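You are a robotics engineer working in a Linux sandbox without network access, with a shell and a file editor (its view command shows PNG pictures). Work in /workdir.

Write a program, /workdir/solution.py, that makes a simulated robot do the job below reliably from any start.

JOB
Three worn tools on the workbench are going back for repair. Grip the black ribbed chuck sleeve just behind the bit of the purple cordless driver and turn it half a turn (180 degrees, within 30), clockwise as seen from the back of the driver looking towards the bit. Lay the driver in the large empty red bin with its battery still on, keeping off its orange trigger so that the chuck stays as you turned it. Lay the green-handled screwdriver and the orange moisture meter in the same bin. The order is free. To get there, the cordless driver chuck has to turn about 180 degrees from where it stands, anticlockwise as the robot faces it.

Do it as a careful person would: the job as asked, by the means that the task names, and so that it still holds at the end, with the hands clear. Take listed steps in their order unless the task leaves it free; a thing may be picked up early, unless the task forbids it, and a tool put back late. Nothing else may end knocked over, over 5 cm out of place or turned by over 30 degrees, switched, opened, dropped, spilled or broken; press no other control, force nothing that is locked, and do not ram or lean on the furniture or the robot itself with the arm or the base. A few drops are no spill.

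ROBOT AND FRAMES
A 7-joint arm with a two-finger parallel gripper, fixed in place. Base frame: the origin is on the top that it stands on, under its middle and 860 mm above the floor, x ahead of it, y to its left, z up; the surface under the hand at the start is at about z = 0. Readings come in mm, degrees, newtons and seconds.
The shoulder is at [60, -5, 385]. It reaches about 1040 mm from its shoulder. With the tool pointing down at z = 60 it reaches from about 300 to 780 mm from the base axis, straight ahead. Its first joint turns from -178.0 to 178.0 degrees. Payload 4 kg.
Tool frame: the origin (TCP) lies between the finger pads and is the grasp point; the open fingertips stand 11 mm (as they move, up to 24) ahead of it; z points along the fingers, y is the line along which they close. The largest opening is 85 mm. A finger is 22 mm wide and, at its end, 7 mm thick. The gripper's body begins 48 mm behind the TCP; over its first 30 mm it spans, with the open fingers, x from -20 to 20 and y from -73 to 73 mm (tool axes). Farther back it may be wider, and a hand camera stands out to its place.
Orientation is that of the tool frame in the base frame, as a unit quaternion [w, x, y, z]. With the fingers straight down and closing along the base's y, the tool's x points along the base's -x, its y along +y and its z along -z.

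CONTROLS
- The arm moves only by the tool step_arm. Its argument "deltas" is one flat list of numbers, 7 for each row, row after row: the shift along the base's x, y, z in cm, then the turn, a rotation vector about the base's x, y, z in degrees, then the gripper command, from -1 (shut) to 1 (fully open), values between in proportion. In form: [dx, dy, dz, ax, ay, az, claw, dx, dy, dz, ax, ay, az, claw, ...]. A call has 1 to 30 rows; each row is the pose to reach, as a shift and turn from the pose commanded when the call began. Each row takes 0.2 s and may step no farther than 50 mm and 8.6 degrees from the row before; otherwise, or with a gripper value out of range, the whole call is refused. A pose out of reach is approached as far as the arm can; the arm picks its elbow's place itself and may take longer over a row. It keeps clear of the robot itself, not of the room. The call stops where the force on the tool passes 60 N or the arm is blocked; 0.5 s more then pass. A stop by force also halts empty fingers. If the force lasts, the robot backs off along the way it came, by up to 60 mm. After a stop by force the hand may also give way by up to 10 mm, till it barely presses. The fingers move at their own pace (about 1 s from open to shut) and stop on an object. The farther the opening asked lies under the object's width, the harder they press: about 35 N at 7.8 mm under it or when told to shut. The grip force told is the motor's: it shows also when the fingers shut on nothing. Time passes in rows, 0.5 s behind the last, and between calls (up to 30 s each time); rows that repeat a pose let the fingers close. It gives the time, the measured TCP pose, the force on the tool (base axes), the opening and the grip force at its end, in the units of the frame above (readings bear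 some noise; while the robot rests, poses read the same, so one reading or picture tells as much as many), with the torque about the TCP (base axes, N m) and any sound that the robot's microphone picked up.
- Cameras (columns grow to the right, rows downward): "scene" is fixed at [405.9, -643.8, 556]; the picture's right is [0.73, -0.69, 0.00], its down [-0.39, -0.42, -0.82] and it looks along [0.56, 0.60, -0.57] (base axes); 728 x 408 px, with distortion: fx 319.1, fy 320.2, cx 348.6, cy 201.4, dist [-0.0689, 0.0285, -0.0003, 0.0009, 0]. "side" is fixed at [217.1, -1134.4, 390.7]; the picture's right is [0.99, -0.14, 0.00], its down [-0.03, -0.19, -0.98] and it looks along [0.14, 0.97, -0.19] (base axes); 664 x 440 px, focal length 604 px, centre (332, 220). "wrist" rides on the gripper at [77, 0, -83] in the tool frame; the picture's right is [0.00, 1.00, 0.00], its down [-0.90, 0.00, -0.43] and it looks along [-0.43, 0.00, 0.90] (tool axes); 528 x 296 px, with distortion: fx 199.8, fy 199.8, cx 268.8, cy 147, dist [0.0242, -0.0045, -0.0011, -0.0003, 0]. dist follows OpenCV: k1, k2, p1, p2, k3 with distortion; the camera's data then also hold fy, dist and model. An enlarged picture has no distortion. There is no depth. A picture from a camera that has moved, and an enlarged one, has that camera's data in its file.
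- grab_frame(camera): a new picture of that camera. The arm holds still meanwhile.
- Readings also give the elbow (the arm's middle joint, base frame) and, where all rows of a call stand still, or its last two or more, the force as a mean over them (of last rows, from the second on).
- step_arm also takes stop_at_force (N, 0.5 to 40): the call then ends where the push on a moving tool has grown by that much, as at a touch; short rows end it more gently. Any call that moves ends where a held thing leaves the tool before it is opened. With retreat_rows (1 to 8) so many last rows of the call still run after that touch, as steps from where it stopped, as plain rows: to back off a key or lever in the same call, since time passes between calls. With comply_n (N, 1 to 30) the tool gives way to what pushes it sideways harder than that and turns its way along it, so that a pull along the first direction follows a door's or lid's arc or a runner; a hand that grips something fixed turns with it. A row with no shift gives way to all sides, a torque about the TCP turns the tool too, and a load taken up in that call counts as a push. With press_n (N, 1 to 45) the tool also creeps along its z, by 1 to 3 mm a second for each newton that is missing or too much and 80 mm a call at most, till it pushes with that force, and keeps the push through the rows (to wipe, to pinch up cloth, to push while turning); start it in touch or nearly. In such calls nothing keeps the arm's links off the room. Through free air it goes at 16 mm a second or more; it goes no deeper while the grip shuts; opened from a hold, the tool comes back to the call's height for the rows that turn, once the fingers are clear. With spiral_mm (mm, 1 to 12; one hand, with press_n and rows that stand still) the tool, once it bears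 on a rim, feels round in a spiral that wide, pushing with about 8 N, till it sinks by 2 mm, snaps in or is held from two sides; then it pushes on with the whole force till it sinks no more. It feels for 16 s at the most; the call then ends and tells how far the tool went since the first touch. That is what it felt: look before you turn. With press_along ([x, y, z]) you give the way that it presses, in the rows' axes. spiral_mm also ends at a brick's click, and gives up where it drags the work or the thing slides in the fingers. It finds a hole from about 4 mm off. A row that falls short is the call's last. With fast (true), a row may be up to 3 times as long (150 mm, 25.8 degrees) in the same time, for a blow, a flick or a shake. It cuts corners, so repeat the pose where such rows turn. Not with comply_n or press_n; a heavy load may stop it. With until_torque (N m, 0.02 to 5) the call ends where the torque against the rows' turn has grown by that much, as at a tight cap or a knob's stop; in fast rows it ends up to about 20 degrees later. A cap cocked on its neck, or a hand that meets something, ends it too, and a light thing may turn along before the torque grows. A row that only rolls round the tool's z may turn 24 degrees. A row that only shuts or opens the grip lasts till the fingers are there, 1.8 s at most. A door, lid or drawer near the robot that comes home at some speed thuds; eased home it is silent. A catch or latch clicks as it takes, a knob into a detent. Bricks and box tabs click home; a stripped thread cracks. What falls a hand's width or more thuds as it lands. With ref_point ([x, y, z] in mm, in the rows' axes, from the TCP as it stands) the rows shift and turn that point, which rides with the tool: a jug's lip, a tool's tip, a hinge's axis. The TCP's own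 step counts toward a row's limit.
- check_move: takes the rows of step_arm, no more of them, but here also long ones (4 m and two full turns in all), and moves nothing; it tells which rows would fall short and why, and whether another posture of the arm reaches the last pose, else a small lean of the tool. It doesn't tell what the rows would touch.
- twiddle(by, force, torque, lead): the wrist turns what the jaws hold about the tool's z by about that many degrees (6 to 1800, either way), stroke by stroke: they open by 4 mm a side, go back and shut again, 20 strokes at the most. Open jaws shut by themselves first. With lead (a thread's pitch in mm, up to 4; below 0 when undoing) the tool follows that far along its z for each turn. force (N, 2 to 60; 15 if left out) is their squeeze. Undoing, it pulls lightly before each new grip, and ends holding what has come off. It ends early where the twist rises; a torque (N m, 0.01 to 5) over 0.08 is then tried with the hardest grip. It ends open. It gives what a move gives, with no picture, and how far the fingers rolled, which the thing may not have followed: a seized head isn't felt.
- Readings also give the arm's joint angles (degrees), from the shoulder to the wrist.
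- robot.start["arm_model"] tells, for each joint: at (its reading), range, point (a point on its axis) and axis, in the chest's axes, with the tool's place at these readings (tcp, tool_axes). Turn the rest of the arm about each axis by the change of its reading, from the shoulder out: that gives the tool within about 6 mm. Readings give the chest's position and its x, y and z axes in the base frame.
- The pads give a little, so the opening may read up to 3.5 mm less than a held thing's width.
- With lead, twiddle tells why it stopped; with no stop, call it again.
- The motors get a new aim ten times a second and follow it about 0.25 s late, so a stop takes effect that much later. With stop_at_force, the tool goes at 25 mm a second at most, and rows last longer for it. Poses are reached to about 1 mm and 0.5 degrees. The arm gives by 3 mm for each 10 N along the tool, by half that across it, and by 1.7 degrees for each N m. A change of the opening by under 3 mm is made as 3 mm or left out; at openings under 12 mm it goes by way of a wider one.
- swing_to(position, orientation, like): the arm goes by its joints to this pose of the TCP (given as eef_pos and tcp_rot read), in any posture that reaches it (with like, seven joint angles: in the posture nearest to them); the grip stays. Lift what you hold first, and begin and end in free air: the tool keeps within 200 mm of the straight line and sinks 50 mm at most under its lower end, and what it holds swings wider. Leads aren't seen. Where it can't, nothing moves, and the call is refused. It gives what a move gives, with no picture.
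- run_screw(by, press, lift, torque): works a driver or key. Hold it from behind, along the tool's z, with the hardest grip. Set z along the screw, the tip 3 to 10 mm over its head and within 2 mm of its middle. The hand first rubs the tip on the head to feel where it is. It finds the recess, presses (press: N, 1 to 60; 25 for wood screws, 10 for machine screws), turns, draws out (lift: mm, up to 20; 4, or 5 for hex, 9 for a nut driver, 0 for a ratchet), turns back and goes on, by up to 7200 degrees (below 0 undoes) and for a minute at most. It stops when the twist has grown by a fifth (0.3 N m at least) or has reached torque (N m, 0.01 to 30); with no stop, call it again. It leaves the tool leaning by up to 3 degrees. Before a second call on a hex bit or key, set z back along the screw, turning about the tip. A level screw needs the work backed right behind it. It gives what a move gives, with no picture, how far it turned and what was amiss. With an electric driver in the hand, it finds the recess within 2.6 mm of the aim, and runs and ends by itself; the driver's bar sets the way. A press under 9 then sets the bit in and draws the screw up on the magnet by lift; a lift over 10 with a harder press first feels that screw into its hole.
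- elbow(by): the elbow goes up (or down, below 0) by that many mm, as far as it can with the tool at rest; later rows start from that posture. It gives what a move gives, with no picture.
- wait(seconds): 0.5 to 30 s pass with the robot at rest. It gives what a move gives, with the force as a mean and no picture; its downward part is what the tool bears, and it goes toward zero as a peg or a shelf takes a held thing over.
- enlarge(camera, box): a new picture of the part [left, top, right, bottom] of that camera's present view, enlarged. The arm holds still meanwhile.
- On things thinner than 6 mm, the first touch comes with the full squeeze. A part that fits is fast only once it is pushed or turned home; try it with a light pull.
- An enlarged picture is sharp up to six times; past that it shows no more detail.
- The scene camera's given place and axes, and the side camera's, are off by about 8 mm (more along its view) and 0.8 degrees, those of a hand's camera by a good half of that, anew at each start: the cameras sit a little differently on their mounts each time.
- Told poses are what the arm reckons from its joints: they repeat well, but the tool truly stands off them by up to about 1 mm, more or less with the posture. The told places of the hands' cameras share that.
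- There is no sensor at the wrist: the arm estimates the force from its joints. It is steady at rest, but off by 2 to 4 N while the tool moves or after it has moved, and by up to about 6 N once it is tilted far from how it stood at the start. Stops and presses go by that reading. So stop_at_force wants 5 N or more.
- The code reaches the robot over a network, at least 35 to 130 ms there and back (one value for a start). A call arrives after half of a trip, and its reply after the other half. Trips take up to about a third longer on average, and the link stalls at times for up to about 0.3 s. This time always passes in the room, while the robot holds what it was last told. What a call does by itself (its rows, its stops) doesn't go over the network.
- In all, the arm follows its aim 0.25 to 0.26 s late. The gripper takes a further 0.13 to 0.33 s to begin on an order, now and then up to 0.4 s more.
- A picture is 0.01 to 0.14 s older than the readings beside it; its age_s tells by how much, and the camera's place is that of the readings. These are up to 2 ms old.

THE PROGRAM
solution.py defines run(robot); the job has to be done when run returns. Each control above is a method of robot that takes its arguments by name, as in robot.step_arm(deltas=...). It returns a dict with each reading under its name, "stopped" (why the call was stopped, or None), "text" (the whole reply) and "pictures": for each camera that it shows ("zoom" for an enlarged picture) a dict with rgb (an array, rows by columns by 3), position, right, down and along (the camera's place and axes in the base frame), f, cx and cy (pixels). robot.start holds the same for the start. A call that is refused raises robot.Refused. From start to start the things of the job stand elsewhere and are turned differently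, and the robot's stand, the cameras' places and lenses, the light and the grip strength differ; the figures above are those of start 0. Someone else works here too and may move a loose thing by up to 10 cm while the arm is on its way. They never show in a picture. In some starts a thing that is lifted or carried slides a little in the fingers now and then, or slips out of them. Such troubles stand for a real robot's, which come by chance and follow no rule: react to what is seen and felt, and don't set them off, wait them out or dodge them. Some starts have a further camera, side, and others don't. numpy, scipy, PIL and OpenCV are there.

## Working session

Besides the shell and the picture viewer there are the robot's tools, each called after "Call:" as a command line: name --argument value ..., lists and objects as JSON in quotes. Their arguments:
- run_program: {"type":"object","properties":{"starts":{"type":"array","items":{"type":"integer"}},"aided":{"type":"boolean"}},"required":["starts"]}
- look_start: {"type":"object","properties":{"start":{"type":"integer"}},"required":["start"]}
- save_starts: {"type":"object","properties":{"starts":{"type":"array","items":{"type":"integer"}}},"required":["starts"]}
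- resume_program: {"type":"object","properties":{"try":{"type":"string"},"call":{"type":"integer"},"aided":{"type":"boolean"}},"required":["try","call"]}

Start 0 reads:
time: 0.0
eef_pos: [434.1, 168.6, 296.7]
tcp_rot: [0.001, -0.001, 1.0, 0.0]
wrist_force: [0.0, 0.0, 0.0]
moment: [0.0, 0.0, 0.0]
finger_gap: 85.2
grasp_force: 0.1
joint angles: [-2.8, 25.3, -37.8, 101.9, 17.9, 58.8, 138.4]
elbow: [235.9, -15.0, 767.2]
chest position: [-0.1, -0.1, 384.6]
chest axes: [[1.0, 0.0, 0.0], [0.0, 1.0, 0.0], [0.0, 0.0, 1.0]]
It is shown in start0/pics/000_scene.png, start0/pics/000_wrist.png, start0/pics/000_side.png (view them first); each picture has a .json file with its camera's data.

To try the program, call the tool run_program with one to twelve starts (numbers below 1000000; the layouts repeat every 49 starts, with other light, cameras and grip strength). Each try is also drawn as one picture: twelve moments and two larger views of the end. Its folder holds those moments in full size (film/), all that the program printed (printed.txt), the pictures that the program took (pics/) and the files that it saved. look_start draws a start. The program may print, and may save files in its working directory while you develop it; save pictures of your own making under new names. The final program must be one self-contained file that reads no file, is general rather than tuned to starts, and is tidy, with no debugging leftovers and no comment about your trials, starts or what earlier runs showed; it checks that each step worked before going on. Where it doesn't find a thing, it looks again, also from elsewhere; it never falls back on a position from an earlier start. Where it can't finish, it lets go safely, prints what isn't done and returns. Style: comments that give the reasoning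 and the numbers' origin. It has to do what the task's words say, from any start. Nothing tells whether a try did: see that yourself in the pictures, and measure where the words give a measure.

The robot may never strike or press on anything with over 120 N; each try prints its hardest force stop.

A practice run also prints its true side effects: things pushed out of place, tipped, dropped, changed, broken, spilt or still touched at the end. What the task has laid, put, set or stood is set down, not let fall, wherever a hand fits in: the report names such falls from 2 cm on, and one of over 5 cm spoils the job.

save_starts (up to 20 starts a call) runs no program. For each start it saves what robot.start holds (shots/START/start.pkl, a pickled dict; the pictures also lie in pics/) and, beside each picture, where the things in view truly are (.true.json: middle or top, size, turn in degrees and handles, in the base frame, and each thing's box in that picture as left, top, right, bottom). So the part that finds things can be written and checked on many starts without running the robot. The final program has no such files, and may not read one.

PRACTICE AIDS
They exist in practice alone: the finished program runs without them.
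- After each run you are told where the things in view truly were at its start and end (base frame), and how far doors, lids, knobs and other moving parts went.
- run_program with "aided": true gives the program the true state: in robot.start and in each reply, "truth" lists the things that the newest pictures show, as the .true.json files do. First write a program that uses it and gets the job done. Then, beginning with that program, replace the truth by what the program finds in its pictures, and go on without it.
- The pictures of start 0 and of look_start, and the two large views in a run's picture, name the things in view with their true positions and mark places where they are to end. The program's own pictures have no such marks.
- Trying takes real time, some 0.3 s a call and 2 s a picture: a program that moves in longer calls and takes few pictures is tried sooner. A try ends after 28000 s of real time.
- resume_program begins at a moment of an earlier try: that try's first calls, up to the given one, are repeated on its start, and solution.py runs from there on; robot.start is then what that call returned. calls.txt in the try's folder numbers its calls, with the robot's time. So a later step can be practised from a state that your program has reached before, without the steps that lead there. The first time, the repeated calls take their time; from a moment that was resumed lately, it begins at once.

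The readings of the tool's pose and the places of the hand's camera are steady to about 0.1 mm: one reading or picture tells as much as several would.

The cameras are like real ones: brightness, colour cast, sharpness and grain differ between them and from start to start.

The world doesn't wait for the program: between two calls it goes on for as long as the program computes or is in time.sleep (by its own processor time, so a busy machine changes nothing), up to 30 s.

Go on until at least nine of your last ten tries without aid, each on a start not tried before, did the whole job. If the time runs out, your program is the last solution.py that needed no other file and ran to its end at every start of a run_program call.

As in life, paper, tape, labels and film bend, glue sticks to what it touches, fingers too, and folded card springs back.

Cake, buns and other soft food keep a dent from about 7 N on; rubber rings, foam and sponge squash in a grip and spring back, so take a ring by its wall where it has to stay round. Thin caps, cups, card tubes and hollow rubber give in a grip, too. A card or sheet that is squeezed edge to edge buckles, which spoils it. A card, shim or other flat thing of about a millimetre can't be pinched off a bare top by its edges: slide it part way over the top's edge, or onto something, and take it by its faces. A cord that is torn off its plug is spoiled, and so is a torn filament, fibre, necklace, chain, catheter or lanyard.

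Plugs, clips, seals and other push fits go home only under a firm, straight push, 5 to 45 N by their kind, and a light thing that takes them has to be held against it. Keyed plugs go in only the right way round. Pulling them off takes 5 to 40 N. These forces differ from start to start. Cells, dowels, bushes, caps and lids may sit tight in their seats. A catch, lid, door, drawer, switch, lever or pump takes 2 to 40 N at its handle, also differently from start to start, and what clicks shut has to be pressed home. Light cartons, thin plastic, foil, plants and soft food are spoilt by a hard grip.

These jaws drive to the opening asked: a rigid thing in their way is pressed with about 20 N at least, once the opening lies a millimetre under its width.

```bash
cd /workdir; ls -laR . | head -50; cat start0/pics/*.json; nproc; free -g; python3 -V; pip list 2>/dev/null
```

```text
.:
total 16
drwxr-xr-x  4 agent agent 4096 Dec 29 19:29 .
drwxr-xr-x 22 root  root  4096 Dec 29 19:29 ..
drwxr-xr-x  2 agent agent 4096 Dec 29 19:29 pics
drwxr-xr-x  3 agent agent 4096 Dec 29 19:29 start0

./pics:
total 8
drwxr-xr-x 2 agent agent 4096 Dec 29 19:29 .
drwxr-xr-x 4 agent agent 4096 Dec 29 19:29 ..

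./start0:
total 12
drwxr-xr-x 3 agent agent 4096 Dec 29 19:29 .
drwxr-xr-x 4 agent agent 4096 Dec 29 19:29 ..
drwxr-xr-x 2 agent agent 4096 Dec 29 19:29 pics

./start0/pics:
total 1164
drwxr-xr-x 2 agent agent   4096 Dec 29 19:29 .
drwxr-xr-x 3 agent agent   4096 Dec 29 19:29 ..
-rw-r--r-- 1 agent agent    272 Jan  1  1970 000_scene.json
-rw-r--r-- 1 agent agent 483206 Jan  1  1970 000_scene.png
-rw-r--r-- 1 agent agent    194 Jan  1  1970 000_side.json
-rw-r--r-- 1 agent agent 435311 Jan  1  1970 000_side.png
-rw-r--r-- 1 agent agent    273 Jan  1  1970 000_wrist.json
-rw-r--r-- 1 agent agent 247917 Jan  1  1970 000_wrist.png
{"position": [405.9, -643.8, 556.0], "right": [0.726, -0.6877, 0.0], "down": [-0.3936, -0.4155, -0.82], "along": [0.5639, 0.5954, -0.5723], "f": 319.1, "cx": 348.6, "cy": 201.4, "fy": 320.2, "dist": [-0.0689, 0.0285, -0.0003, 0.0009, 0], "model": "radial", "age_s": 0.037}{"position": [217.1, -1134.4, 390.7], "right": [0.99, -0.1413, 0.0], "down": [-0.0274, -0.1919, -0.981], "along": [0.1387, 0.9712, -0.1939], "f": 604.4, "cx": 332.0, "cy": 220.0, "age_s": 0.029}{"position": [356.9, 169.6, 379.4], "right": [-0.0019, 1.0, -0.0003], "down": [0.9023, 0.0018, 0.4312], "along": [0.4312, 0.0005, -0.9023], "f": 199.8, "cx": 268.8, "cy": 147.0, "fy": 199.8, "dist": [0.0242, -0.0045, -0.0011, -0.0003, 0], "model": "radial", "age_s": 0.036}2
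               total        used        free      shared  buff/cache   available
Mem:               3           0           3           0           0           3
Swap:              0           0           0
Python 3.13.15
```

View /workdir/start0/pics/000_scene.png

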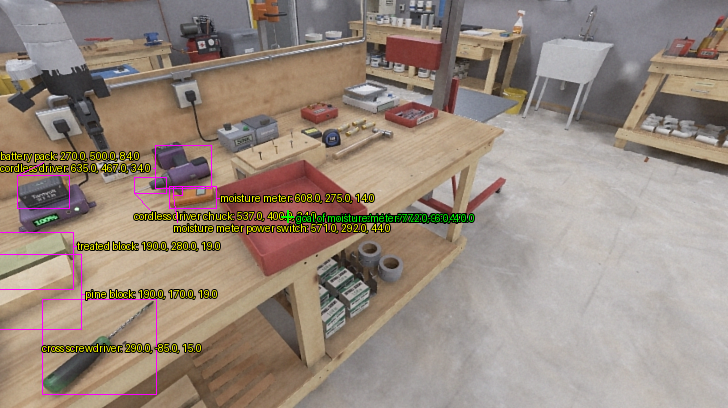

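View /workdir/start0/pics/000_wrist.png

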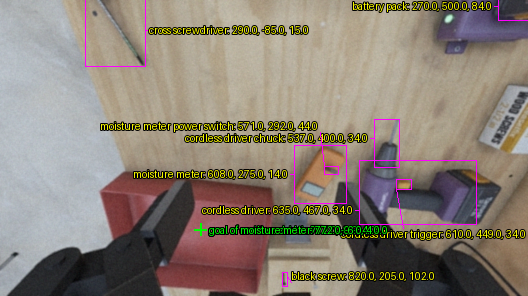

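View /workdir/start0/pics/000_side.png

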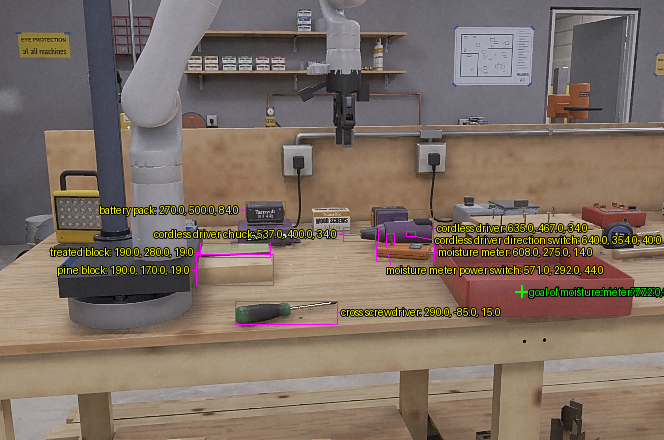

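Call:
save_starts --starts '[0,1,2,3,4,5,6,7,8,9,10,11,12,13,14,15,16,17,18,19]'

```text
shots/0: start.pkl, pics/000_scene.true.json, pics/000_wrist.true.json, pics/000_side.true.json
shots/1: start.pkl, pics/000_scene.true.json, pics/000_wrist.true.json, pics/000_side.true.json
shots/2: start.pkl, pics/000_scene.true.json, pics/000_wrist.true.json, pics/000_side.true.json
shots/3: start.pkl, pics/000_scene.true.json, pics/000_wrist.true.json, pics/000_side.true.json
shots/4: start.pkl, pics/000_scene.true.json, pics/000_wrist.true.json, pics/000_side.true.json
shots/5: start.pkl, pics/000_scene.true.json, pics/000_wrist.true.json, pics/000_side.true.json
shots/6: start.pkl, pics/000_scene.true.json, pics/000_wrist.true.json, pics/000_side.true.json
shots/7: start.pkl, pics/000_scene.true.json, pics/000_wrist.true.json, pics/000_side.true.json
shots/8: start.pkl, pics/000_scene.true.json, pics/000_wrist.true.json, pics/000_side.true.json
shots/9: start.pkl, pics/000_scene.true.json, pics/000_wrist.true.json, pics/000_side.true.json
shots/10: start.pkl, pics/000_scene.true.json, pics/000_wrist.true.json, pics/000_side.true.json
shots/11: start.pkl, pics/000_scene.true.json, pics/000_wrist.true.json, pics/000_side.true.json
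shots/12: start.pkl, pics/000_scene.true.json, pics/000_wrist.true.json, pics/000_side.true.json
shots/13: start.pkl, pics/000_scene.true.json, pics/000_wrist.true.json, pics/000_side.true.json
shots/14: start.pkl, pics/000_scene.true.json, pics/000_wrist.true.json, pics/000_side.true.json
shots/15: start.pkl, pics/000_scene.true.json, pics/000_wrist.true.json, pics/000_side.true.json
shots/16: start.pkl, pics/000_scene.true.json, pics/000_wrist.true.json, pics/000_side.true.json
shots/17: start.pkl, pics/000_scene.true.json, pics/000_wrist.true.json, pics/000_side.true.json
shots/18: start.pkl, pics/000_scene.true.json, pics/000_wrist.true.json, pics/000_side.true.json
shots/19: start.pkl, pics/000_scene.true.json, pics/000_wrist.true.json, pics/000_side.true.json
```

Call:
look_start --start 1

```text
time: 0.0
eef_pos: [544.1, -10.8, 276.3]
tcp_rot: [0.0, 0.003, 1.0, 0.002]
wrist_force: [0.0, 0.0, 0.0]
moment: [0.0, 0.0, 0.0]
finger_gap: 85.2
grasp_force: 0.1
joint angles: [-33.2, 42.7, -55.7, 88.9, 36.9, 68.3, 150.2]
elbow: [291.0, -160.9, 698.2]
chest position: [0.0, -0.1, 384.9]
chest axes: [[1.0, 0.0, 0.0], [0.0, 1.0, 0.0], [0.0, 0.0, 1.0]]
pictures: runs/002_start1/pics/000_scene.png, runs/002_start1/pics/000_wrist.png, runs/002_start1/pics/000_side.png
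```

```bash
cd /workdir; ls shots/0 shots/0/pics; for c in scene wrist side; do cat shots/0/pics/000_$c.true.json; echo; done; python3 -c "
import pickle
s=pickle.load(open('shots/0/start.pkl','rb'))
for k,v in s.items():
    if k=='pictures':
        for c,p in v.items(): print(c,{a:(b if a!='rgb' else b.shape) for a,b in p.items()})
    else: print(k,v)
"; python3 -c "
import numpy, scipy, cv2, PIL; print(numpy.__version__, scipy.__version__, cv2.__version__, PIL.__version__)
import importlib
for m in ['matplotlib','sklearn','torch','skimage','mujoco']:
    try: importlib.import_module(m); print(m,'ok')
    except Exception as e: print(m,'no')
"
```

```text
shots/0:
pics
start.pkl

shots/0/pics:
000_scene.json
000_scene.png
000_scene.true.json
000_side.json
000_side.png
000_side.true.json
000_wrist.json
000_wrist.png
000_wrist.true.json
{"time_s": 0.0, "things": [{"name": "cordless driver chuck", "centre": [537.0, 400.0, 34.0], "moves": "turns", "axis": [-1.0, 0.0, 0.0], "pivot": [550.0, 400.0, 34.0], "now": -0.0, "shut_open": [0.0, 360.0], "box": [134, 177, 166, 193]}, {"name": "cross screwdriver", "centre": [290.0, -85.0, 15.0], "size": [204.0, 34.0, 31.0], "yaw": 23.0, "tilt": 0, "foot_top_z": [0.0, 31.0], "handles": [[238.0, -107.0, 15.0]], "box": [42, 299, 156, 394]}, {"name": "bad parts bin", "top": [772.0, -6.0, 4.0], "size": [280.0, 320.0], "yaw": 172.0}, {"name": "cordless driver", "centre": [635.0, 467.0, 34.0], "size": [150.0, 68.0, 194.0], "yaw": 180.0, "tilt": 90, "foot_top_z": [0.0, 68.0], "handles": [[649.0, 485.0, 34.0]], "box": [155, 145, 211, 188]}, {"name": "moisture meter", "centre": [608.0, 275.0, 14.0], "size": [56.0, 143.0, 28.0], "yaw": -115.0, "tilt": 0, "foot_top_z": [0.0, 28.0], "box": [169, 186, 216, 208]}, {"name": "moisture meter power switch",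 "centre": [571.0, 292.0, 44.0], "handles": [[567.0, 294.0, 52.0]], "moves": "turns", "axis": [0.42, 0.91, 0.0], "pivot": [577.0, 290.0, 30.0], "now": -0.0, "shut_open": [0.0, 50.0], "box": [173, 186, 182, 195]}, {"name": "pine block", "centre": [190.0, 170.0, 19.0], "size": [160.0, 89.0, 38.0], "yaw": 1.0, "tilt": 0, "foot_top_z": [0.0, 38.0], "box": [-30, 254, 81, 329]}, {"name": "cordless driver direction switch", "centre": [640.0, 354.0, 40.0], "handles": [[640.0, 346.0, 44.0]], "moves": "turns", "axis": [1.0, 0.0, 0.0], "pivot": [640.0, 368.0, 34.0], "now": 0.0, "shut_open": [0.0, 50.0]}, {"name": "treated block", "centre": [190.0, 280.0, 19.0], "size": [160.0, 89.0, 38.0], "yaw": 1.0, "tilt": 0, "foot_top_z": [0.0, 38.0], "box": [-27, 232, 73, 289]}, {"name": "cordless driver trigger", "centre": [610.0, 449.0, 34.0], "handles": [[602.0, 450.0, 34.0]], "moves": "slides", "axis": [1.0, 0.0, 0.0], "now": -0.0, "shut_open": [0.0, 8.0]}, {"name": "battery pack", "centre": [270.0, 500.0, 84.0], "size": [100.0, 68.0, 48.0], "yaw": 0.0, "tilt": 0, "foot_top_z": [60.0, 108.0], "box": [17, 175, 69, 208]}, {"name": "black screw", "centre": [820.0, 205.0, 102.0], "moves": "slides", "axis": [0.0, 0.0, -1.0], "now": 0.0, "shut_open": [0.0, 25.0]}]}
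{"time_s": 0.0, "things": [{"name": "cordless driver chuck", "centre": [537.0, 400.0, 34.0], "moves": "turns", "axis": [-1.0, 0.0, 0.0], "pivot": [550.0, 400.0, 34.0], "now": -0.0, "shut_open": [0.0, 360.0], "box": [374, 119, 399, 167]}, {"name": "cross screwdriver", "centre": [290.0, -85.0, 15.0], "size": [204.0, 34.0, 31.0], "yaw": 23.0, "tilt": 0, "foot_top_z": [0.0, 31.0], "handles": [[238.0, -107.0, 15.0]], "box": [85, -6, 145, 66]}, {"name": "bad parts bin", "top": [772.0, -6.0, 4.0], "size": [280.0, 320.0], "yaw": 172.0}, {"name": "cordless driver", "centre": [635.0, 467.0, 34.0], "size": [150.0, 68.0, 194.0], "yaw": 180.0, "tilt": 90, "foot_top_z": [0.0, 68.0], "handles": [[649.0, 485.0, 34.0]], "box": [359, 160, 476, 224]}, {"name": "moisture meter", "centre": [608.0, 275.0, 14.0], "size": [56.0, 143.0, 28.0], "yaw": -115.0, "tilt": 0, "foot_top_z": [0.0, 28.0], "box": [294, 145, 346, 203]}, {"name": "moisture meter power switch", "centre": [571.0, 292.0, 44.0], "handles": [[567.0, 294.0, 52.0]], "moves": "turns", "axis": [0.42, 0.91, 0.0], "pivot": [577.0, 290.0, 30.0], "now": -0.0, "shut_open": [0.0, 50.0], "box": [324, 166, 338, 174]}, {"name": "pine block", "centre": [190.0, 170.0, 19.0], "size": [160.0, 89.0, 38.0], "yaw": 1.0, "tilt": 0, "foot_top_z": [0.0, 38.0]}, {"name": "cordless driver direction switch", "centre": [640.0, 354.0, 40.0], "handles": [[640.0, 346.0, 44.0]], "moves": "turns", "axis": [1.0, 0.0, 0.0], "pivot": [640.0, 368.0, 34.0], "now": 0.0, "shut_open": [0.0, 50.0]}, {"name": "treated block", "centre": [190.0, 280.0, 19.0], "size": [160.0, 89.0, 38.0], "yaw": 1.0, "tilt": 0, "foot_top_z": [0.0, 38.0]}, {"name": "cordless driver trigger", "centre": [610.0, 449.0, 34.0], "handles": [[602.0, 450.0, 34.0]], "moves": "slides", "axis": [1.0, 0.0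, 0.0], "now": -0.0, "shut_open": [0.0, 8.0], "box": [396, 179, 411, 189]}, {"name": "battery pack", "centre": [270.0, 500.0, 84.0], "size": [100.0, 68.0, 48.0], "yaw": 0.0, "tilt": 0, "foot_top_z": [60.0, 108.0], "box": [498, -7, 542, 20]}, {"name": "black screw", "centre": [820.0, 205.0, 102.0], "moves": "slides", "axis": [0.0, 0.0, -1.0], "now": 0.0, "shut_open": [0.0, 25.0], "box": [282, 272, 287, 286]}]}
{"time_s": 0.0, "things": [{"name": "cordless driver chuck", "centre": [537.0, 400.0, 34.0], "moves": "turns", "axis": [-1.0, 0.0, 0.0], "pivot": [550.0, 400.0, 34.0], "now": -0.0, "shut_open": [0.0, 360.0], "box": [343, 227, 378, 241]}, {"name": "cross screwdriver", "centre": [290.0, -85.0, 15.0], "size": [204.0, 34.0, 31.0], "yaw": 23.0, "tilt": 0, "foot_top_z": [0.0, 31.0], "handles": [[238.0, -107.0, 15.0]], "box": [235, 301, 337, 324]}, {"name": "bad parts bin", "top": [772.0, -6.0, 4.0], "size": [280.0, 320.0], "yaw": 172.0}, {"name": "cordless driver", "centre": [635.0, 467.0, 34.0], "size": [150.0, 68.0, 194.0], "yaw": 180.0, "tilt": 90, "foot_top_z": [0.0, 68.0], "handles": [[649.0, 485.0, 34.0]], "box": [375, 209, 433, 245]}, {"name": "moisture meter", "centre": [608.0, 275.0, 14.0], "size": [56.0, 143.0, 28.0], "yaw": -115.0, "tilt": 0, "foot_top_z": [0.0, 28.0], "box": [376, 243, 434, 261]}, {"name": "moisture meter power switch", "centre": [571.0, 292.0, 44.0], "handles": [[567.0, 294.0, 52.0]], "moves": "turns", "axis": [0.42, 0.91, 0.0], "pivot": [577.0, 290.0, 30.0], "now": -0.0, "shut_open": [0.0, 50.0], "box": [386, 233, 394, 245]}, {"name": "pine block", "centre": [190.0, 170.0, 19.0], "size": [160.0, 89.0, 38.0], "yaw": 1.0, "tilt": 0, "foot_top_z": [0.0, 38.0], "box": [196, 254, 273, 285]}, {"name": "cordless driver direction switch", "centre":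 [640.0, 354.0, 40.0], "handles": [[640.0, 346.0, 44.0]], "moves": "turns", "axis": [1.0, 0.0, 0.0], "pivot": [640.0, 368.0, 34.0], "now": 0.0, "shut_open": [0.0, 50.0], "box": [406, 231, 415, 236]}, {"name": "treated block", "centre": [190.0, 280.0, 19.0], "size": [160.0, 89.0, 38.0], "yaw": 1.0, "tilt": 0, "foot_top_z": [0.0, 38.0], "box": [200, 243, 270, 257]}, {"name": "cordless driver trigger", "centre": [610.0, 449.0, 34.0], "handles": [[602.0, 450.0, 34.0]], "moves": "slides", "axis": [1.0, 0.0, 0.0], "now": -0.0, "shut_open": [0.0, 8.0]}, {"name": "battery pack", "centre": [270.0, 500.0, 84.0], "size": [100.0, 68.0, 48.0], "yaw": 0.0, "tilt": 0, "foot_top_z": [60.0, 108.0], "box": [245, 201, 285, 223]}, {"name": "black screw", "centre": [820.0, 205.0, 102.0], "moves": "slides", "axis": [0.0, 0.0, -1.0], "now": 0.0, "shut_open": [0.0, 25.0]}]}
stopped None
text time: 0.0
eef_pos: [434.1, 168.6, 296.7]
tcp_rot: [0.001, -0.001, 1.0, 0.0]
wrist_force: [0.0, 0.0, 0.0]
moment: [0.0, 0.0, 0.0]
finger_gap: 85.2
grasp_force: 0.1
joint angles: [-2.8, 25.3, -37.8, 101.9, 17.9, 58.8, 138.4]
elbow: [235.9, -15.0, 767.2]
chest position: [-0.1, -0.1, 384.6]
chest axes: [[1.0, 0.0, 0.0], [0.0, 1.0, 0.0], [0.0, 0.0, 1.0]]
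time 0.0
eef_pos [434.1, 168.6, 296.7]
tcp_rot [0.001, -0.001, 1.0, 0.0]
wrist_force [0.0, 0.0, 0.0]
moment [0.0, 0.0, 0.0]
finger_gap 85.2
grasp_force 0.1
joint angles [-2.8, 25.3, -37.8, 101.9, 17.9, 58.8, 138.4]
elbow [235.9, -15.0, 767.2]
chest position [-0.1, -0.1, 384.6]
chest axes [[1.0, 0.0, 0.0], [0.0, 1.0, 0.0], [0.0, 0.0, 1.0]]
scene {'position': array([ 405.9, -643.8,  556. ]), 'right': array([ 0.726 , -0.6877,  0.    ]), 'down': array([-0.3936, -0.4155, -0.82  ]), 'along': array([ 0.5639,  0.5954, -0.5723]), 'f': 319.1, 'cx': 348.6, 'cy': 201.4, 'fy': 320.2, 'dist': array([-0.0689,  0.0285, -0.0003,  0.0009,  0.    ]), 'model': 'radial', 'age_s': 0.037, 'rgb': (408, 728, 3)}
wrist {'position': array([356.9, 169.6, 379.4]), 'right': array([-1.9e-03,  1.0e+00, -3.0e-04]), 'down': array([0.9023, 0.0018, 0.4312]), 'along': array([ 4.312e-01,  5.000e-04, -9.023e-01]), 'f': 199.8, 'cx': 268.8, 'cy': 147.0, 'fy': 199.8, 'dist': array([ 0.0242, -0.0045, -0.0011, -0.0003,  0.    ]), 'model': 'radial', 'age_s': 0.036, 'rgb': (296, 528, 3)}
side {'position': array([  217.1, -1134.4,   390.7]), 'right': array([ 0.99  , -0.1413,  0.    ]), 'down': array([-0.0274, -0.1919, -0.981 ]), 'along': array([ 0.1387,  0.9712, -0.1939]), 'f': 604.4, 'cx': 332.0, 'cy': 220.0, 'age_s': 0.029, 'rgb': (440, 664, 3)}
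arm_model {'at': [-2.85, 25.32, -37.79, 101.86, 17.9, 58.83, 138.41], 'range': [[-175.0, 175.0], [-126.0, 126.0], [-175.0, 175.0], [2.0, 145.0], [-175.0, 175.0], [-117.0, 117.0], [-175.0, 175.0]], 'point': [[60.0, 0.0, -128.3], [59.7, -5.4, 0.0], [149.3, -16.2, 190.2], [235.8, -15.5, 382.1], [366.0, 108.3, 276.1], [433.7, 168.6, 221.4], [433.9, 168.7, 53.9]], 'axis': [[0.0, 0.0, 1.0], [0.0496, 0.9988, 0.0], [-0.4271, 0.0212, -0.904], [-0.514, 0.8168, 0.262], [-0.6402, -0.5686, 0.5165], [-0.6646, 0.7472, -0.0012], [-0.0017, 0.0001, 1.0]], 'slides': [False, False, False, False, False, False, False], 'tcp': [434.1, 168.7, -88.1], 'tool_axes': [[-1.0, -0.0012, -0.0017], [-0.0012, 1.0, -0.0001], [0.0017, -0.0001, -1.0]]}
2.3.5 1.16.1 4.12.0 12.3.0
matplotlib no
sklearn no
torch no
skimage no
mujoco ok
```

Call:
save_starts --starts '[20,21,22,23,24,25,26,27,28,29,30,31,32,33,34,35,36,37,38,39]'

```text
shots/20: start.pkl, pics/000_scene.true.json, pics/000_wrist.true.json, pics/000_side.true.json
shots/21: start.pkl, pics/000_scene.true.json, pics/000_wrist.true.json, pics/000_side.true.json
shots/22: start.pkl, pics/000_scene.true.json, pics/000_wrist.true.json, pics/000_side.true.json
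shots/23: start.pkl, pics/000_scene.true.json, pics/000_wrist.true.json, pics/000_side.true.json
shots/24: start.pkl, pics/000_scene.true.json, pics/000_wrist.true.json, pics/000_side.true.json
shots/25: start.pkl, pics/000_scene.true.json, pics/000_wrist.true.json, pics/000_side.true.json
shots/26: start.pkl, pics/000_scene.true.json, pics/000_wrist.true.json, pics/000_side.true.json
shots/27: start.pkl, pics/000_scene.true.json, pics/000_wrist.true.json, pics/000_side.true.json
shots/28: start.pkl, pics/000_scene.true.json, pics/000_wrist.true.json, pics/000_side.true.json
shots/29: start.pkl, pics/000_scene.true.json, pics/000_wrist.true.json, pics/000_side.true.json
shots/30: start.pkl, pics/000_scene.true.json, pics/000_wrist.true.json, pics/000_side.true.json
shots/31: start.pkl, pics/000_scene.true.json, pics/000_wrist.true.json, pics/000_side.true.json
shots/32: start.pkl, pics/000_scene.true.json, pics/000_wrist.true.json, pics/000_side.true.json
shots/33: start.pkl, pics/000_scene.true.json, pics/000_wrist.true.json, pics/000_side.true.json
shots/34: start.pkl, pics/000_scene.true.json, pics/000_wrist.true.json, pics/000_side.true.json
shots/35: start.pkl, pics/000_scene.true.json, pics/000_wrist.true.json, pics/000_side.true.json
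shots/36: start.pkl, pics/000_scene.true.json, pics/000_wrist.true.json, pics/000_side.true.json
shots/37: start.pkl, pics/000_scene.true.json, pics/000_wrist.true.json, pics/000_side.true.json
shots/38: start.pkl, pics/000_scene.true.json, pics/000_wrist.true.json, pics/000_side.true.json
shots/39: start.pkl, pics/000_scene.true.json, pics/000_wrist.true.json, pics/000_side.true.json
```

```bash
cd /workdir; mkdir -p dev; cat > dev/lay.py <<'E'
import json,glob,pickle,os,numpy as np
def truth(s):
    T={}
    for f in glob.glob(f'shots/{s}/pics/*.true.json'):
        for t in json.load(open(f))['things']: T[t['name']]=t
    return T
if __name__=='__main__':
  names=set()
  for s in range(40):
    T=truth(s); st=pickle.load(open(f'shots/{s}/start.pkl','rb'))
    names|=set(T)
    def f(n):
        t=T.get(n)
        if not t: return '-'
        return str([int(v) for v in t.get('centre',t.get('top'))])+' y%d'%t.get('yaw',0)+(' t%d'%t['tilt'] if t.get('tilt') else '')
    c=T.get('cordless driver chuck',{})
    print(s,'drv',f('cordless driver'),'ch',c.get('pivot'),c.get('axis'),c.get('now'),'| met',f('moisture meter'),'| sd',f('cross screwdriver'),'| bin',f('bad parts bin'),T.get('bad parts bin',{}).get('size'),[round(v) for v in st['eef_pos']],list(st['pictures'])[2:])
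  print(names)
E
python3 dev/lay.py
```

```text
0 drv [635, 467, 34] y180 t90 ch [550.0, 400.0, 34.0] [-1.0, 0.0, 0.0] -0.0 | met [608, 275, 14] y-115 | sd [290, -85, 15] y23 | bin [772, -6, 4] y172 [280.0, 320.0] [434, 169, 297] ['side']
1 drv [850, -189, 34] y135 t90 ch [742.0, -177.0, 34.0] [-0.71, 0.71, 0.0] -0.0 | met [709, -307, 14] y13 | sd [153, -206, 15] y-24 | bin [605, -605, 4] y26 [280.0, 320.0] [544, -11, 276] ['side']
2 drv [635, 467, 34] y180 t90 ch [550.0, 400.0, 34.0] [-1.0, 0.0, 0.0] -0.0 | met [514, 247, 14] y157 | sd [375, 209, 15] y-111 | bin [745, -2, 4] y180 [280.0, 320.0] [543, -15, 348] ['side']
3 drv [154, 815, 34] y-135 t90 ch [141.0, 707.0, 34.0] [-0.71, -0.71, 0.0] -0.0 | met [315, 409, 14] y52 | sd [197, 218, 15] y40 | bin [520, 520, 4] y-142 [280.0, 320.0] [486, 122, 318] ['side']
4 drv [735, 467, 34] y180 t90 ch [650.0, 400.0, 34.0] [-1.0, 0.0, 0.0] -0.0 | met [555, 208, 14] y-140 | sd [590, 11, 15] y76 | bin [892, 0, 4] y74 [280.0, 320.0] [448, -205, 356] ['side']
5 drv [735, 467, 34] y180 t90 ch [650.0, 400.0, 34.0] [-1.0, 0.0, 0.0] -0.0 | met [524, 335, 14] y119 | sd [465, -26, 15] y-63 | bin [779, -40, 4] y-92 [280.0, 320.0] [478, -259, 349] ['side']
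6 drv [635, 467, 34] y180 t90 ch [550.0, 400.0, 34.0] [-1.0, 0.0, 0.0] -0.0 | met [405, 365, 14] y158 | sd [448, 108, 15] y124 | bin [711, -24, 4] y2 [280.0, 320.0] [450, 96, 356] ['side']
7 drv [735, 467, 34] y180 t90 ch [650.0, 400.0, 34.0] [-1.0, 0.0, 0.0] -0.0 | met [568, 185, 14] y-20 | sd [355, 13, 15] y161 | bin [919, -11, 4] y-109 [280.0, 320.0] [516, -172, 298] ['side']
8 drv [685, 467, 34] y180 t90 ch [600.0, 400.0, 34.0] [-1.0, 0.0, 0.0] -0.0 | met [546, 283, 14] y-92 | sd [503, 29, 15] y-157 | bin [817, -15, 4] y179 [280.0, 320.0] [500, -214, 292] ['side']
9 drv [467, -635, 34] y90 t90 ch [400.0, -550.0, 34.0] [0.0, 1.0, 0.0] -0.0 | met [73, -250, 14] y-175 | sd [14, -508, 15] y-150 | bin [-1, -745, 4] y90 [280.0, 320.0] [143, -484, 355] ['side']
10 drv [635, 467, 34] y180 t90 ch [550.0, 400.0, 34.0] [-1.0, 0.0, 0.0] -0.0 | met [440, 360, 14] y134 | sd [327, -44, 15] y120 | bin [644, 8, 4] y54 [280.0, 320.0] [485, 178, 302] ['side']
11 drv [735, 467, 34] y180 t90 ch [650.0, 400.0, 34.0] [-1.0, 0.0, 0.0] -0.0 | met [500, 307, 14] y-150 | sd [410, -84, 15] y10 | bin [835, -32, 4] y89 [280.0, 320.0] [500, -166, 326] ['side']
12 drv [685, 467, 34] y180 t90 ch [600.0, 400.0, 34.0] [-1.0, 0.0, 0.0] -0.0 | met [501, 232, 14] y-60 | sd [330, -112, 15] y169 | bin [784, -8, 4] y-92 [280.0, 320.0] [345, 249, 308] ['side']
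13 drv [635, 467, 34] y180 t90 ch [550.0, 400.0, 34.0] [-1.0, 0.0, 0.0] -0.0 | met [430, 325, 14] y151 | sd [478, 44, 15] y163 | bin [745, -2, 4] y180 [280.0, 320.0] [540, 62, 307] ['side']
14 drv [685, 467, 34] y180 t90 ch [600.0, 400.0, 34.0] [-1.0, 0.0, 0.0] -0.0 | met [555, 96, 14] y30 | sd [469, -52, 15] y8 | bin [795, -2, 4] y180 [280.0, 320.0] [536, 92, 319] ['side']
15 drv [685, 467, 34] y180 t90 ch [600.0, 400.0, 34.0] [-1.0, 0.0, 0.0] -0.0 | met [398, 352, 14] y0 | sd [339, -59, 15] y-158 | bin [892, -6, 4] y-104 [280.0, 320.0] [233, 374, 313] ['side']
16 drv [685, 467, 34] y180 t90 ch [600.0, 400.0, 34.0] [-1.0, 0.0, 0.0] -0.0 | met [645, 243, 14] y-69 | sd [447, 139, 15] y-65 | bin [712, -26, 4] y98 [280.0, 320.0] [557, 257, 292] ['side']
17 drv [685, 467, 34] y180 t90 ch [600.0, 400.0, 34.0] [-1.0, 0.0, 0.0] -0.0 | met [544, 308, 14] y-90 | sd [380, 47, 15] y-94 | bin [921, 15, 4] y91 [280.0, 320.0] [401, 367, 347] ['side']
18 drv [685, 467, 34] y180 t90 ch [600.0, 400.0, 34.0] [-1.0, 0.0, 0.0] -0.0 | met [444, 222, 14] y172 | sd [499, -15, 15] y25 | bin [811, -13, 4] y-94 [280.0, 320.0] [524, 145, 275] ['side']
19 drv [850, -189, 34] y135 t90 ch [742.0, -177.0, 34.0] [-0.71, 0.71, 0.0] -0.0 | met [629, -168, 14] y-108 | sd [169, -189, 15] y77 | bin [596, -598, 4] y135 [280.0, 320.0] [570, 31, 251] ['side']
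20 drv [685, 467, 34] y180 t90 ch [600.0, 400.0, 34.0] [-1.0, 0.0, 0.0] -0.0 | met [419, 293, 14] y-7 | sd [327, -20, 15] y153 | bin [731, 17, 4] y77 [280.0, 320.0] [486, -64, 342] ['side']
21 drv [685, 467, 34] y180 t90 ch [600.0, 400.0, 34.0] [-1.0, 0.0, 0.0] -0.0 | met [535, 260, 14] y70 | sd [439, -42, 15] y64 | bin [795, -2, 4] y180 [280.0, 320.0] [504, -54, 286] ['side']
22 drv [685, 467, 34] y180 t90 ch [600.0, 400.0, 34.0] [-1.0, 0.0, 0.0] -0.0 | met [491, 327, 14] y106 | sd [440, 13, 15] y-9 | bin [741, -11, 4] y-176 [280.0, 320.0] [214, 418, 322] ['side']
23 drv [468, -685, 34] y90 t90 ch [400.0, -600.0, 34.0] [0.0, 1.0, 0.0] -0.0 | met [398, -504, 14] y-50 | sd [7, -245, 15] y-173 | bin [-4, -886, 4] y9 [280.0, 320.0] [100, -534, 260] ['side']
24 drv [885, -225, 34] y135 t90 ch [778.0, -212.0, 34.0] [-0.71, 0.71, 0.0] -0.0 | met [769, -353, 14] y46 | sd [174, -218, 15] y-86 | bin [660, -687, 4] y-141 [280.0, 320.0] [469, 82, 356] ['side']
25 drv [815, -154, 34] y135 t90 ch [707.0, -141.0, 34.0] [-0.71, 0.71, 0.0] -0.0 | met [580, -79, 14] y71 | sd [108, -220, 15] y-169 | bin [412, -426, 4] y-125 [280.0, 320.0] [289, -322, 331] ['side']
26 drv [685, 467, 34] y180 t90 ch [600.0, 400.0, 34.0] [-1.0, 0.0, 0.0] -0.0 | met [536, 170, 14] y-73 | sd [488, -57, 15] y-64 | bin [833, 9, 4] y77 [280.0, 320.0] [495, -226, 293] ['side']
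27 drv [635, 467, 34] y180 t90 ch [550.0, 400.0, 34.0] [-1.0, 0.0, 0.0] -0.0 | met [485, 273, 14] y89 | sd [340, 51, 15] y-14 | bin [690, -10, 4] y-102 [280.0, 320.0] [477, 260, 339] ['side']
28 drv [735, 467, 34] y180 t90 ch [650.0, 400.0, 34.0] [-1.0, 0.0, 0.0] -0.0 | met [478, 272, 14] y-96 | sd [630, 75, 15] y94 | bin [888, -23, 4] y-85 [280.0, 320.0] [408, -203, 269] ['side']
29 drv [468, -685, 34] y90 t90 ch [400.0, -600.0, 34.0] [0.0, 1.0, 0.0] -0.0 | met [369, -427, 14] y-38 | sd [34, -251, 15] y-98 | bin [-1, -795, 4] y90 [280.0, 320.0] [-153, -412, 291] ['side']
30 drv [735, 467, 34] y180 t90 ch [650.0, 400.0, 34.0] [-1.0, 0.0, 0.0] -0.0 | met [469, -5, 14] y32 | sd [613, 150, 15] y-93 | bin [875, -2, 4] y-3 [280.0, 320.0] [312, 283, 334] ['side']
31 drv [685, 467, 34] y180 t90 ch [600.0, 400.0, 34.0] [-1.0, 0.0, 0.0] -0.0 | met [373, 393, 14] y-92 | sd [460, -30, 15] y101 | bin [795, -2, 4] y180 [280.0, 320.0] [537, 87, 340] ['side']
32 drv [635, 467, 34] y180 t90 ch [550.0, 400.0, 34.0] [-1.0, 0.0, 0.0] -0.0 | met [387, 178, 14] y93 | sd [320, -77, 15] y-92 | bin [756, -9, 4] y-104 [280.0, 320.0] [526, -133, 256] ['side']
33 drv [685, 467, 34] y180 t90 ch [600.0, 400.0, 34.0] [-1.0, 0.0, 0.0] -0.0 | met [480, 399, 14] y-133 | sd [442, 186, 15] y-39 | bin [822, -36, 4] y86 [280.0, 320.0] [504, 116, 328] ['side']
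34 drv [685, 467, 34] y180 t90 ch [600.0, 400.0, 34.0] [-1.0, 0.0, 0.0] -0.0 | met [517, 22, 14] y60 | sd [262, -98, 15] y166 | bin [834, -30, 4] y92 [280.0, 320.0] [554, 112, 279] ['side']
35 drv [468, -785, 34] y90 t90 ch [400.0, -700.0, 34.0] [0.0, 1.0, 0.0] -0.0 | met [66, -608, 14] y141 | sd [61, -259, 15] y75 | bin [-1, -895, 4] y90 [280.0, 320.0] [-210, -409, 276] ['side']
36 drv [635, 467, 34] y180 t90 ch [550.0, 400.0, 34.0] [-1.0, 0.0, 0.0] -0.0 | met [540, 157, 14] y-174 | sd [282, -44, 15] y126 | bin [779, -18, 4] y-7 [280.0, 320.0] [537, 84, 322] ['side']
37 drv [785, 467, 34] y180 t90 ch [700.0, 400.0, 34.0] [-1.0, 0.0, 0.0] -0.0 | met [521, 290, 14] y142 | sd [355, -58, 15] y-166 | bin [863, -6, 4] y84 [280.0, 320.0] [262, 377, 356] ['side']
38 drv [850, -189, 34] y135 t90 ch [742.0, -177.0, 34.0] [-0.71, 0.71, 0.0] -0.0 | met [438, -240, 14] y-4 | sd [190, -202, 15] y-174 | bin [596, -598, 4] y135 [280.0, 320.0] [470, 90, 356] ['side']
39 drv [885, -225, 34] y135 t90 ch [778.0, -212.0, 34.0] [-0.71, 0.71, 0.0] -0.0 | met [541, -297, 14] y23 | sd [144, -295, 15] y-49 | bin [672, -675, 4] y44 [280.0, 320.0] [557, -122, 306] ['side']
{'moisture meter power switch', 'box of wood screws', 'cross screwdriver', 'wire nut', 'battery pack', 'duplex receptacle', 'switch box', 'work light', 'square outlet box', 'cordless driver trigger', 'brass screw', 'cordless driver chuck', 'bad parts bin', 'cordless driver direction switch', 'first nail', 'pine block', 'cordless driver', 'treated block', 'battery charger cord', 'moisture meter', 'black screw', 'parts bin', 'work light power switch', 'battery charger plug'}
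```

```bash
cd /workdir; cat > dev/mont.py <<'E'
import sys,cv2,numpy as np
def mont(ims,cols,labels=None):
    h=max(i.shape[0] for i in ims); w=max(i.shape[1] for i in ims)
    rows=(len(ims)+cols-1)//cols
    M=np.zeros((rows*h,cols*w,3),np.uint8)
    for k,i in enumerate(ims):
        i=i.copy()
        if labels: cv2.putText(i,str(labels[k]),(4,18),0,0.6,(0,255,255),2)
        M[k//cols*h:k//cols*h+i.shape[0],k%cols*w:k%cols*w+i.shape[1]]=i
    return M
if __name__=='__main__':
    out=sys.argv[1]; cols=int(sys.argv[2]); sc=float(sys.argv[3]); fs=sys.argv[4:]
    ims=[cv2.resize(cv2.imread(f),None,fx=sc,fy=sc,interpolation=cv2.INTER_CUBIC if sc>1 else cv2.INTER_AREA) for f in fs]
    cv2.imwrite(out,mont(ims,cols,[f.split('/')[1][:12]+' '+f.split('/')[-1][:-4] if '/' in f else f for f in fs]))
E
python3 dev/mont.py dev/m1.png 3 0.9 $(for i in 1 2 3 4 5 6 7 8 9 10 11 12; do echo shots/$i/pics/000_scene.png; done); python3 dev/mont.py dev/m2.png 3 1 $(for i in 1 2 3 4 5 6 7 8 9 10 11 12; do echo shots/$i/pics/000_wrist.png; done)
```

```text
(no output)
```

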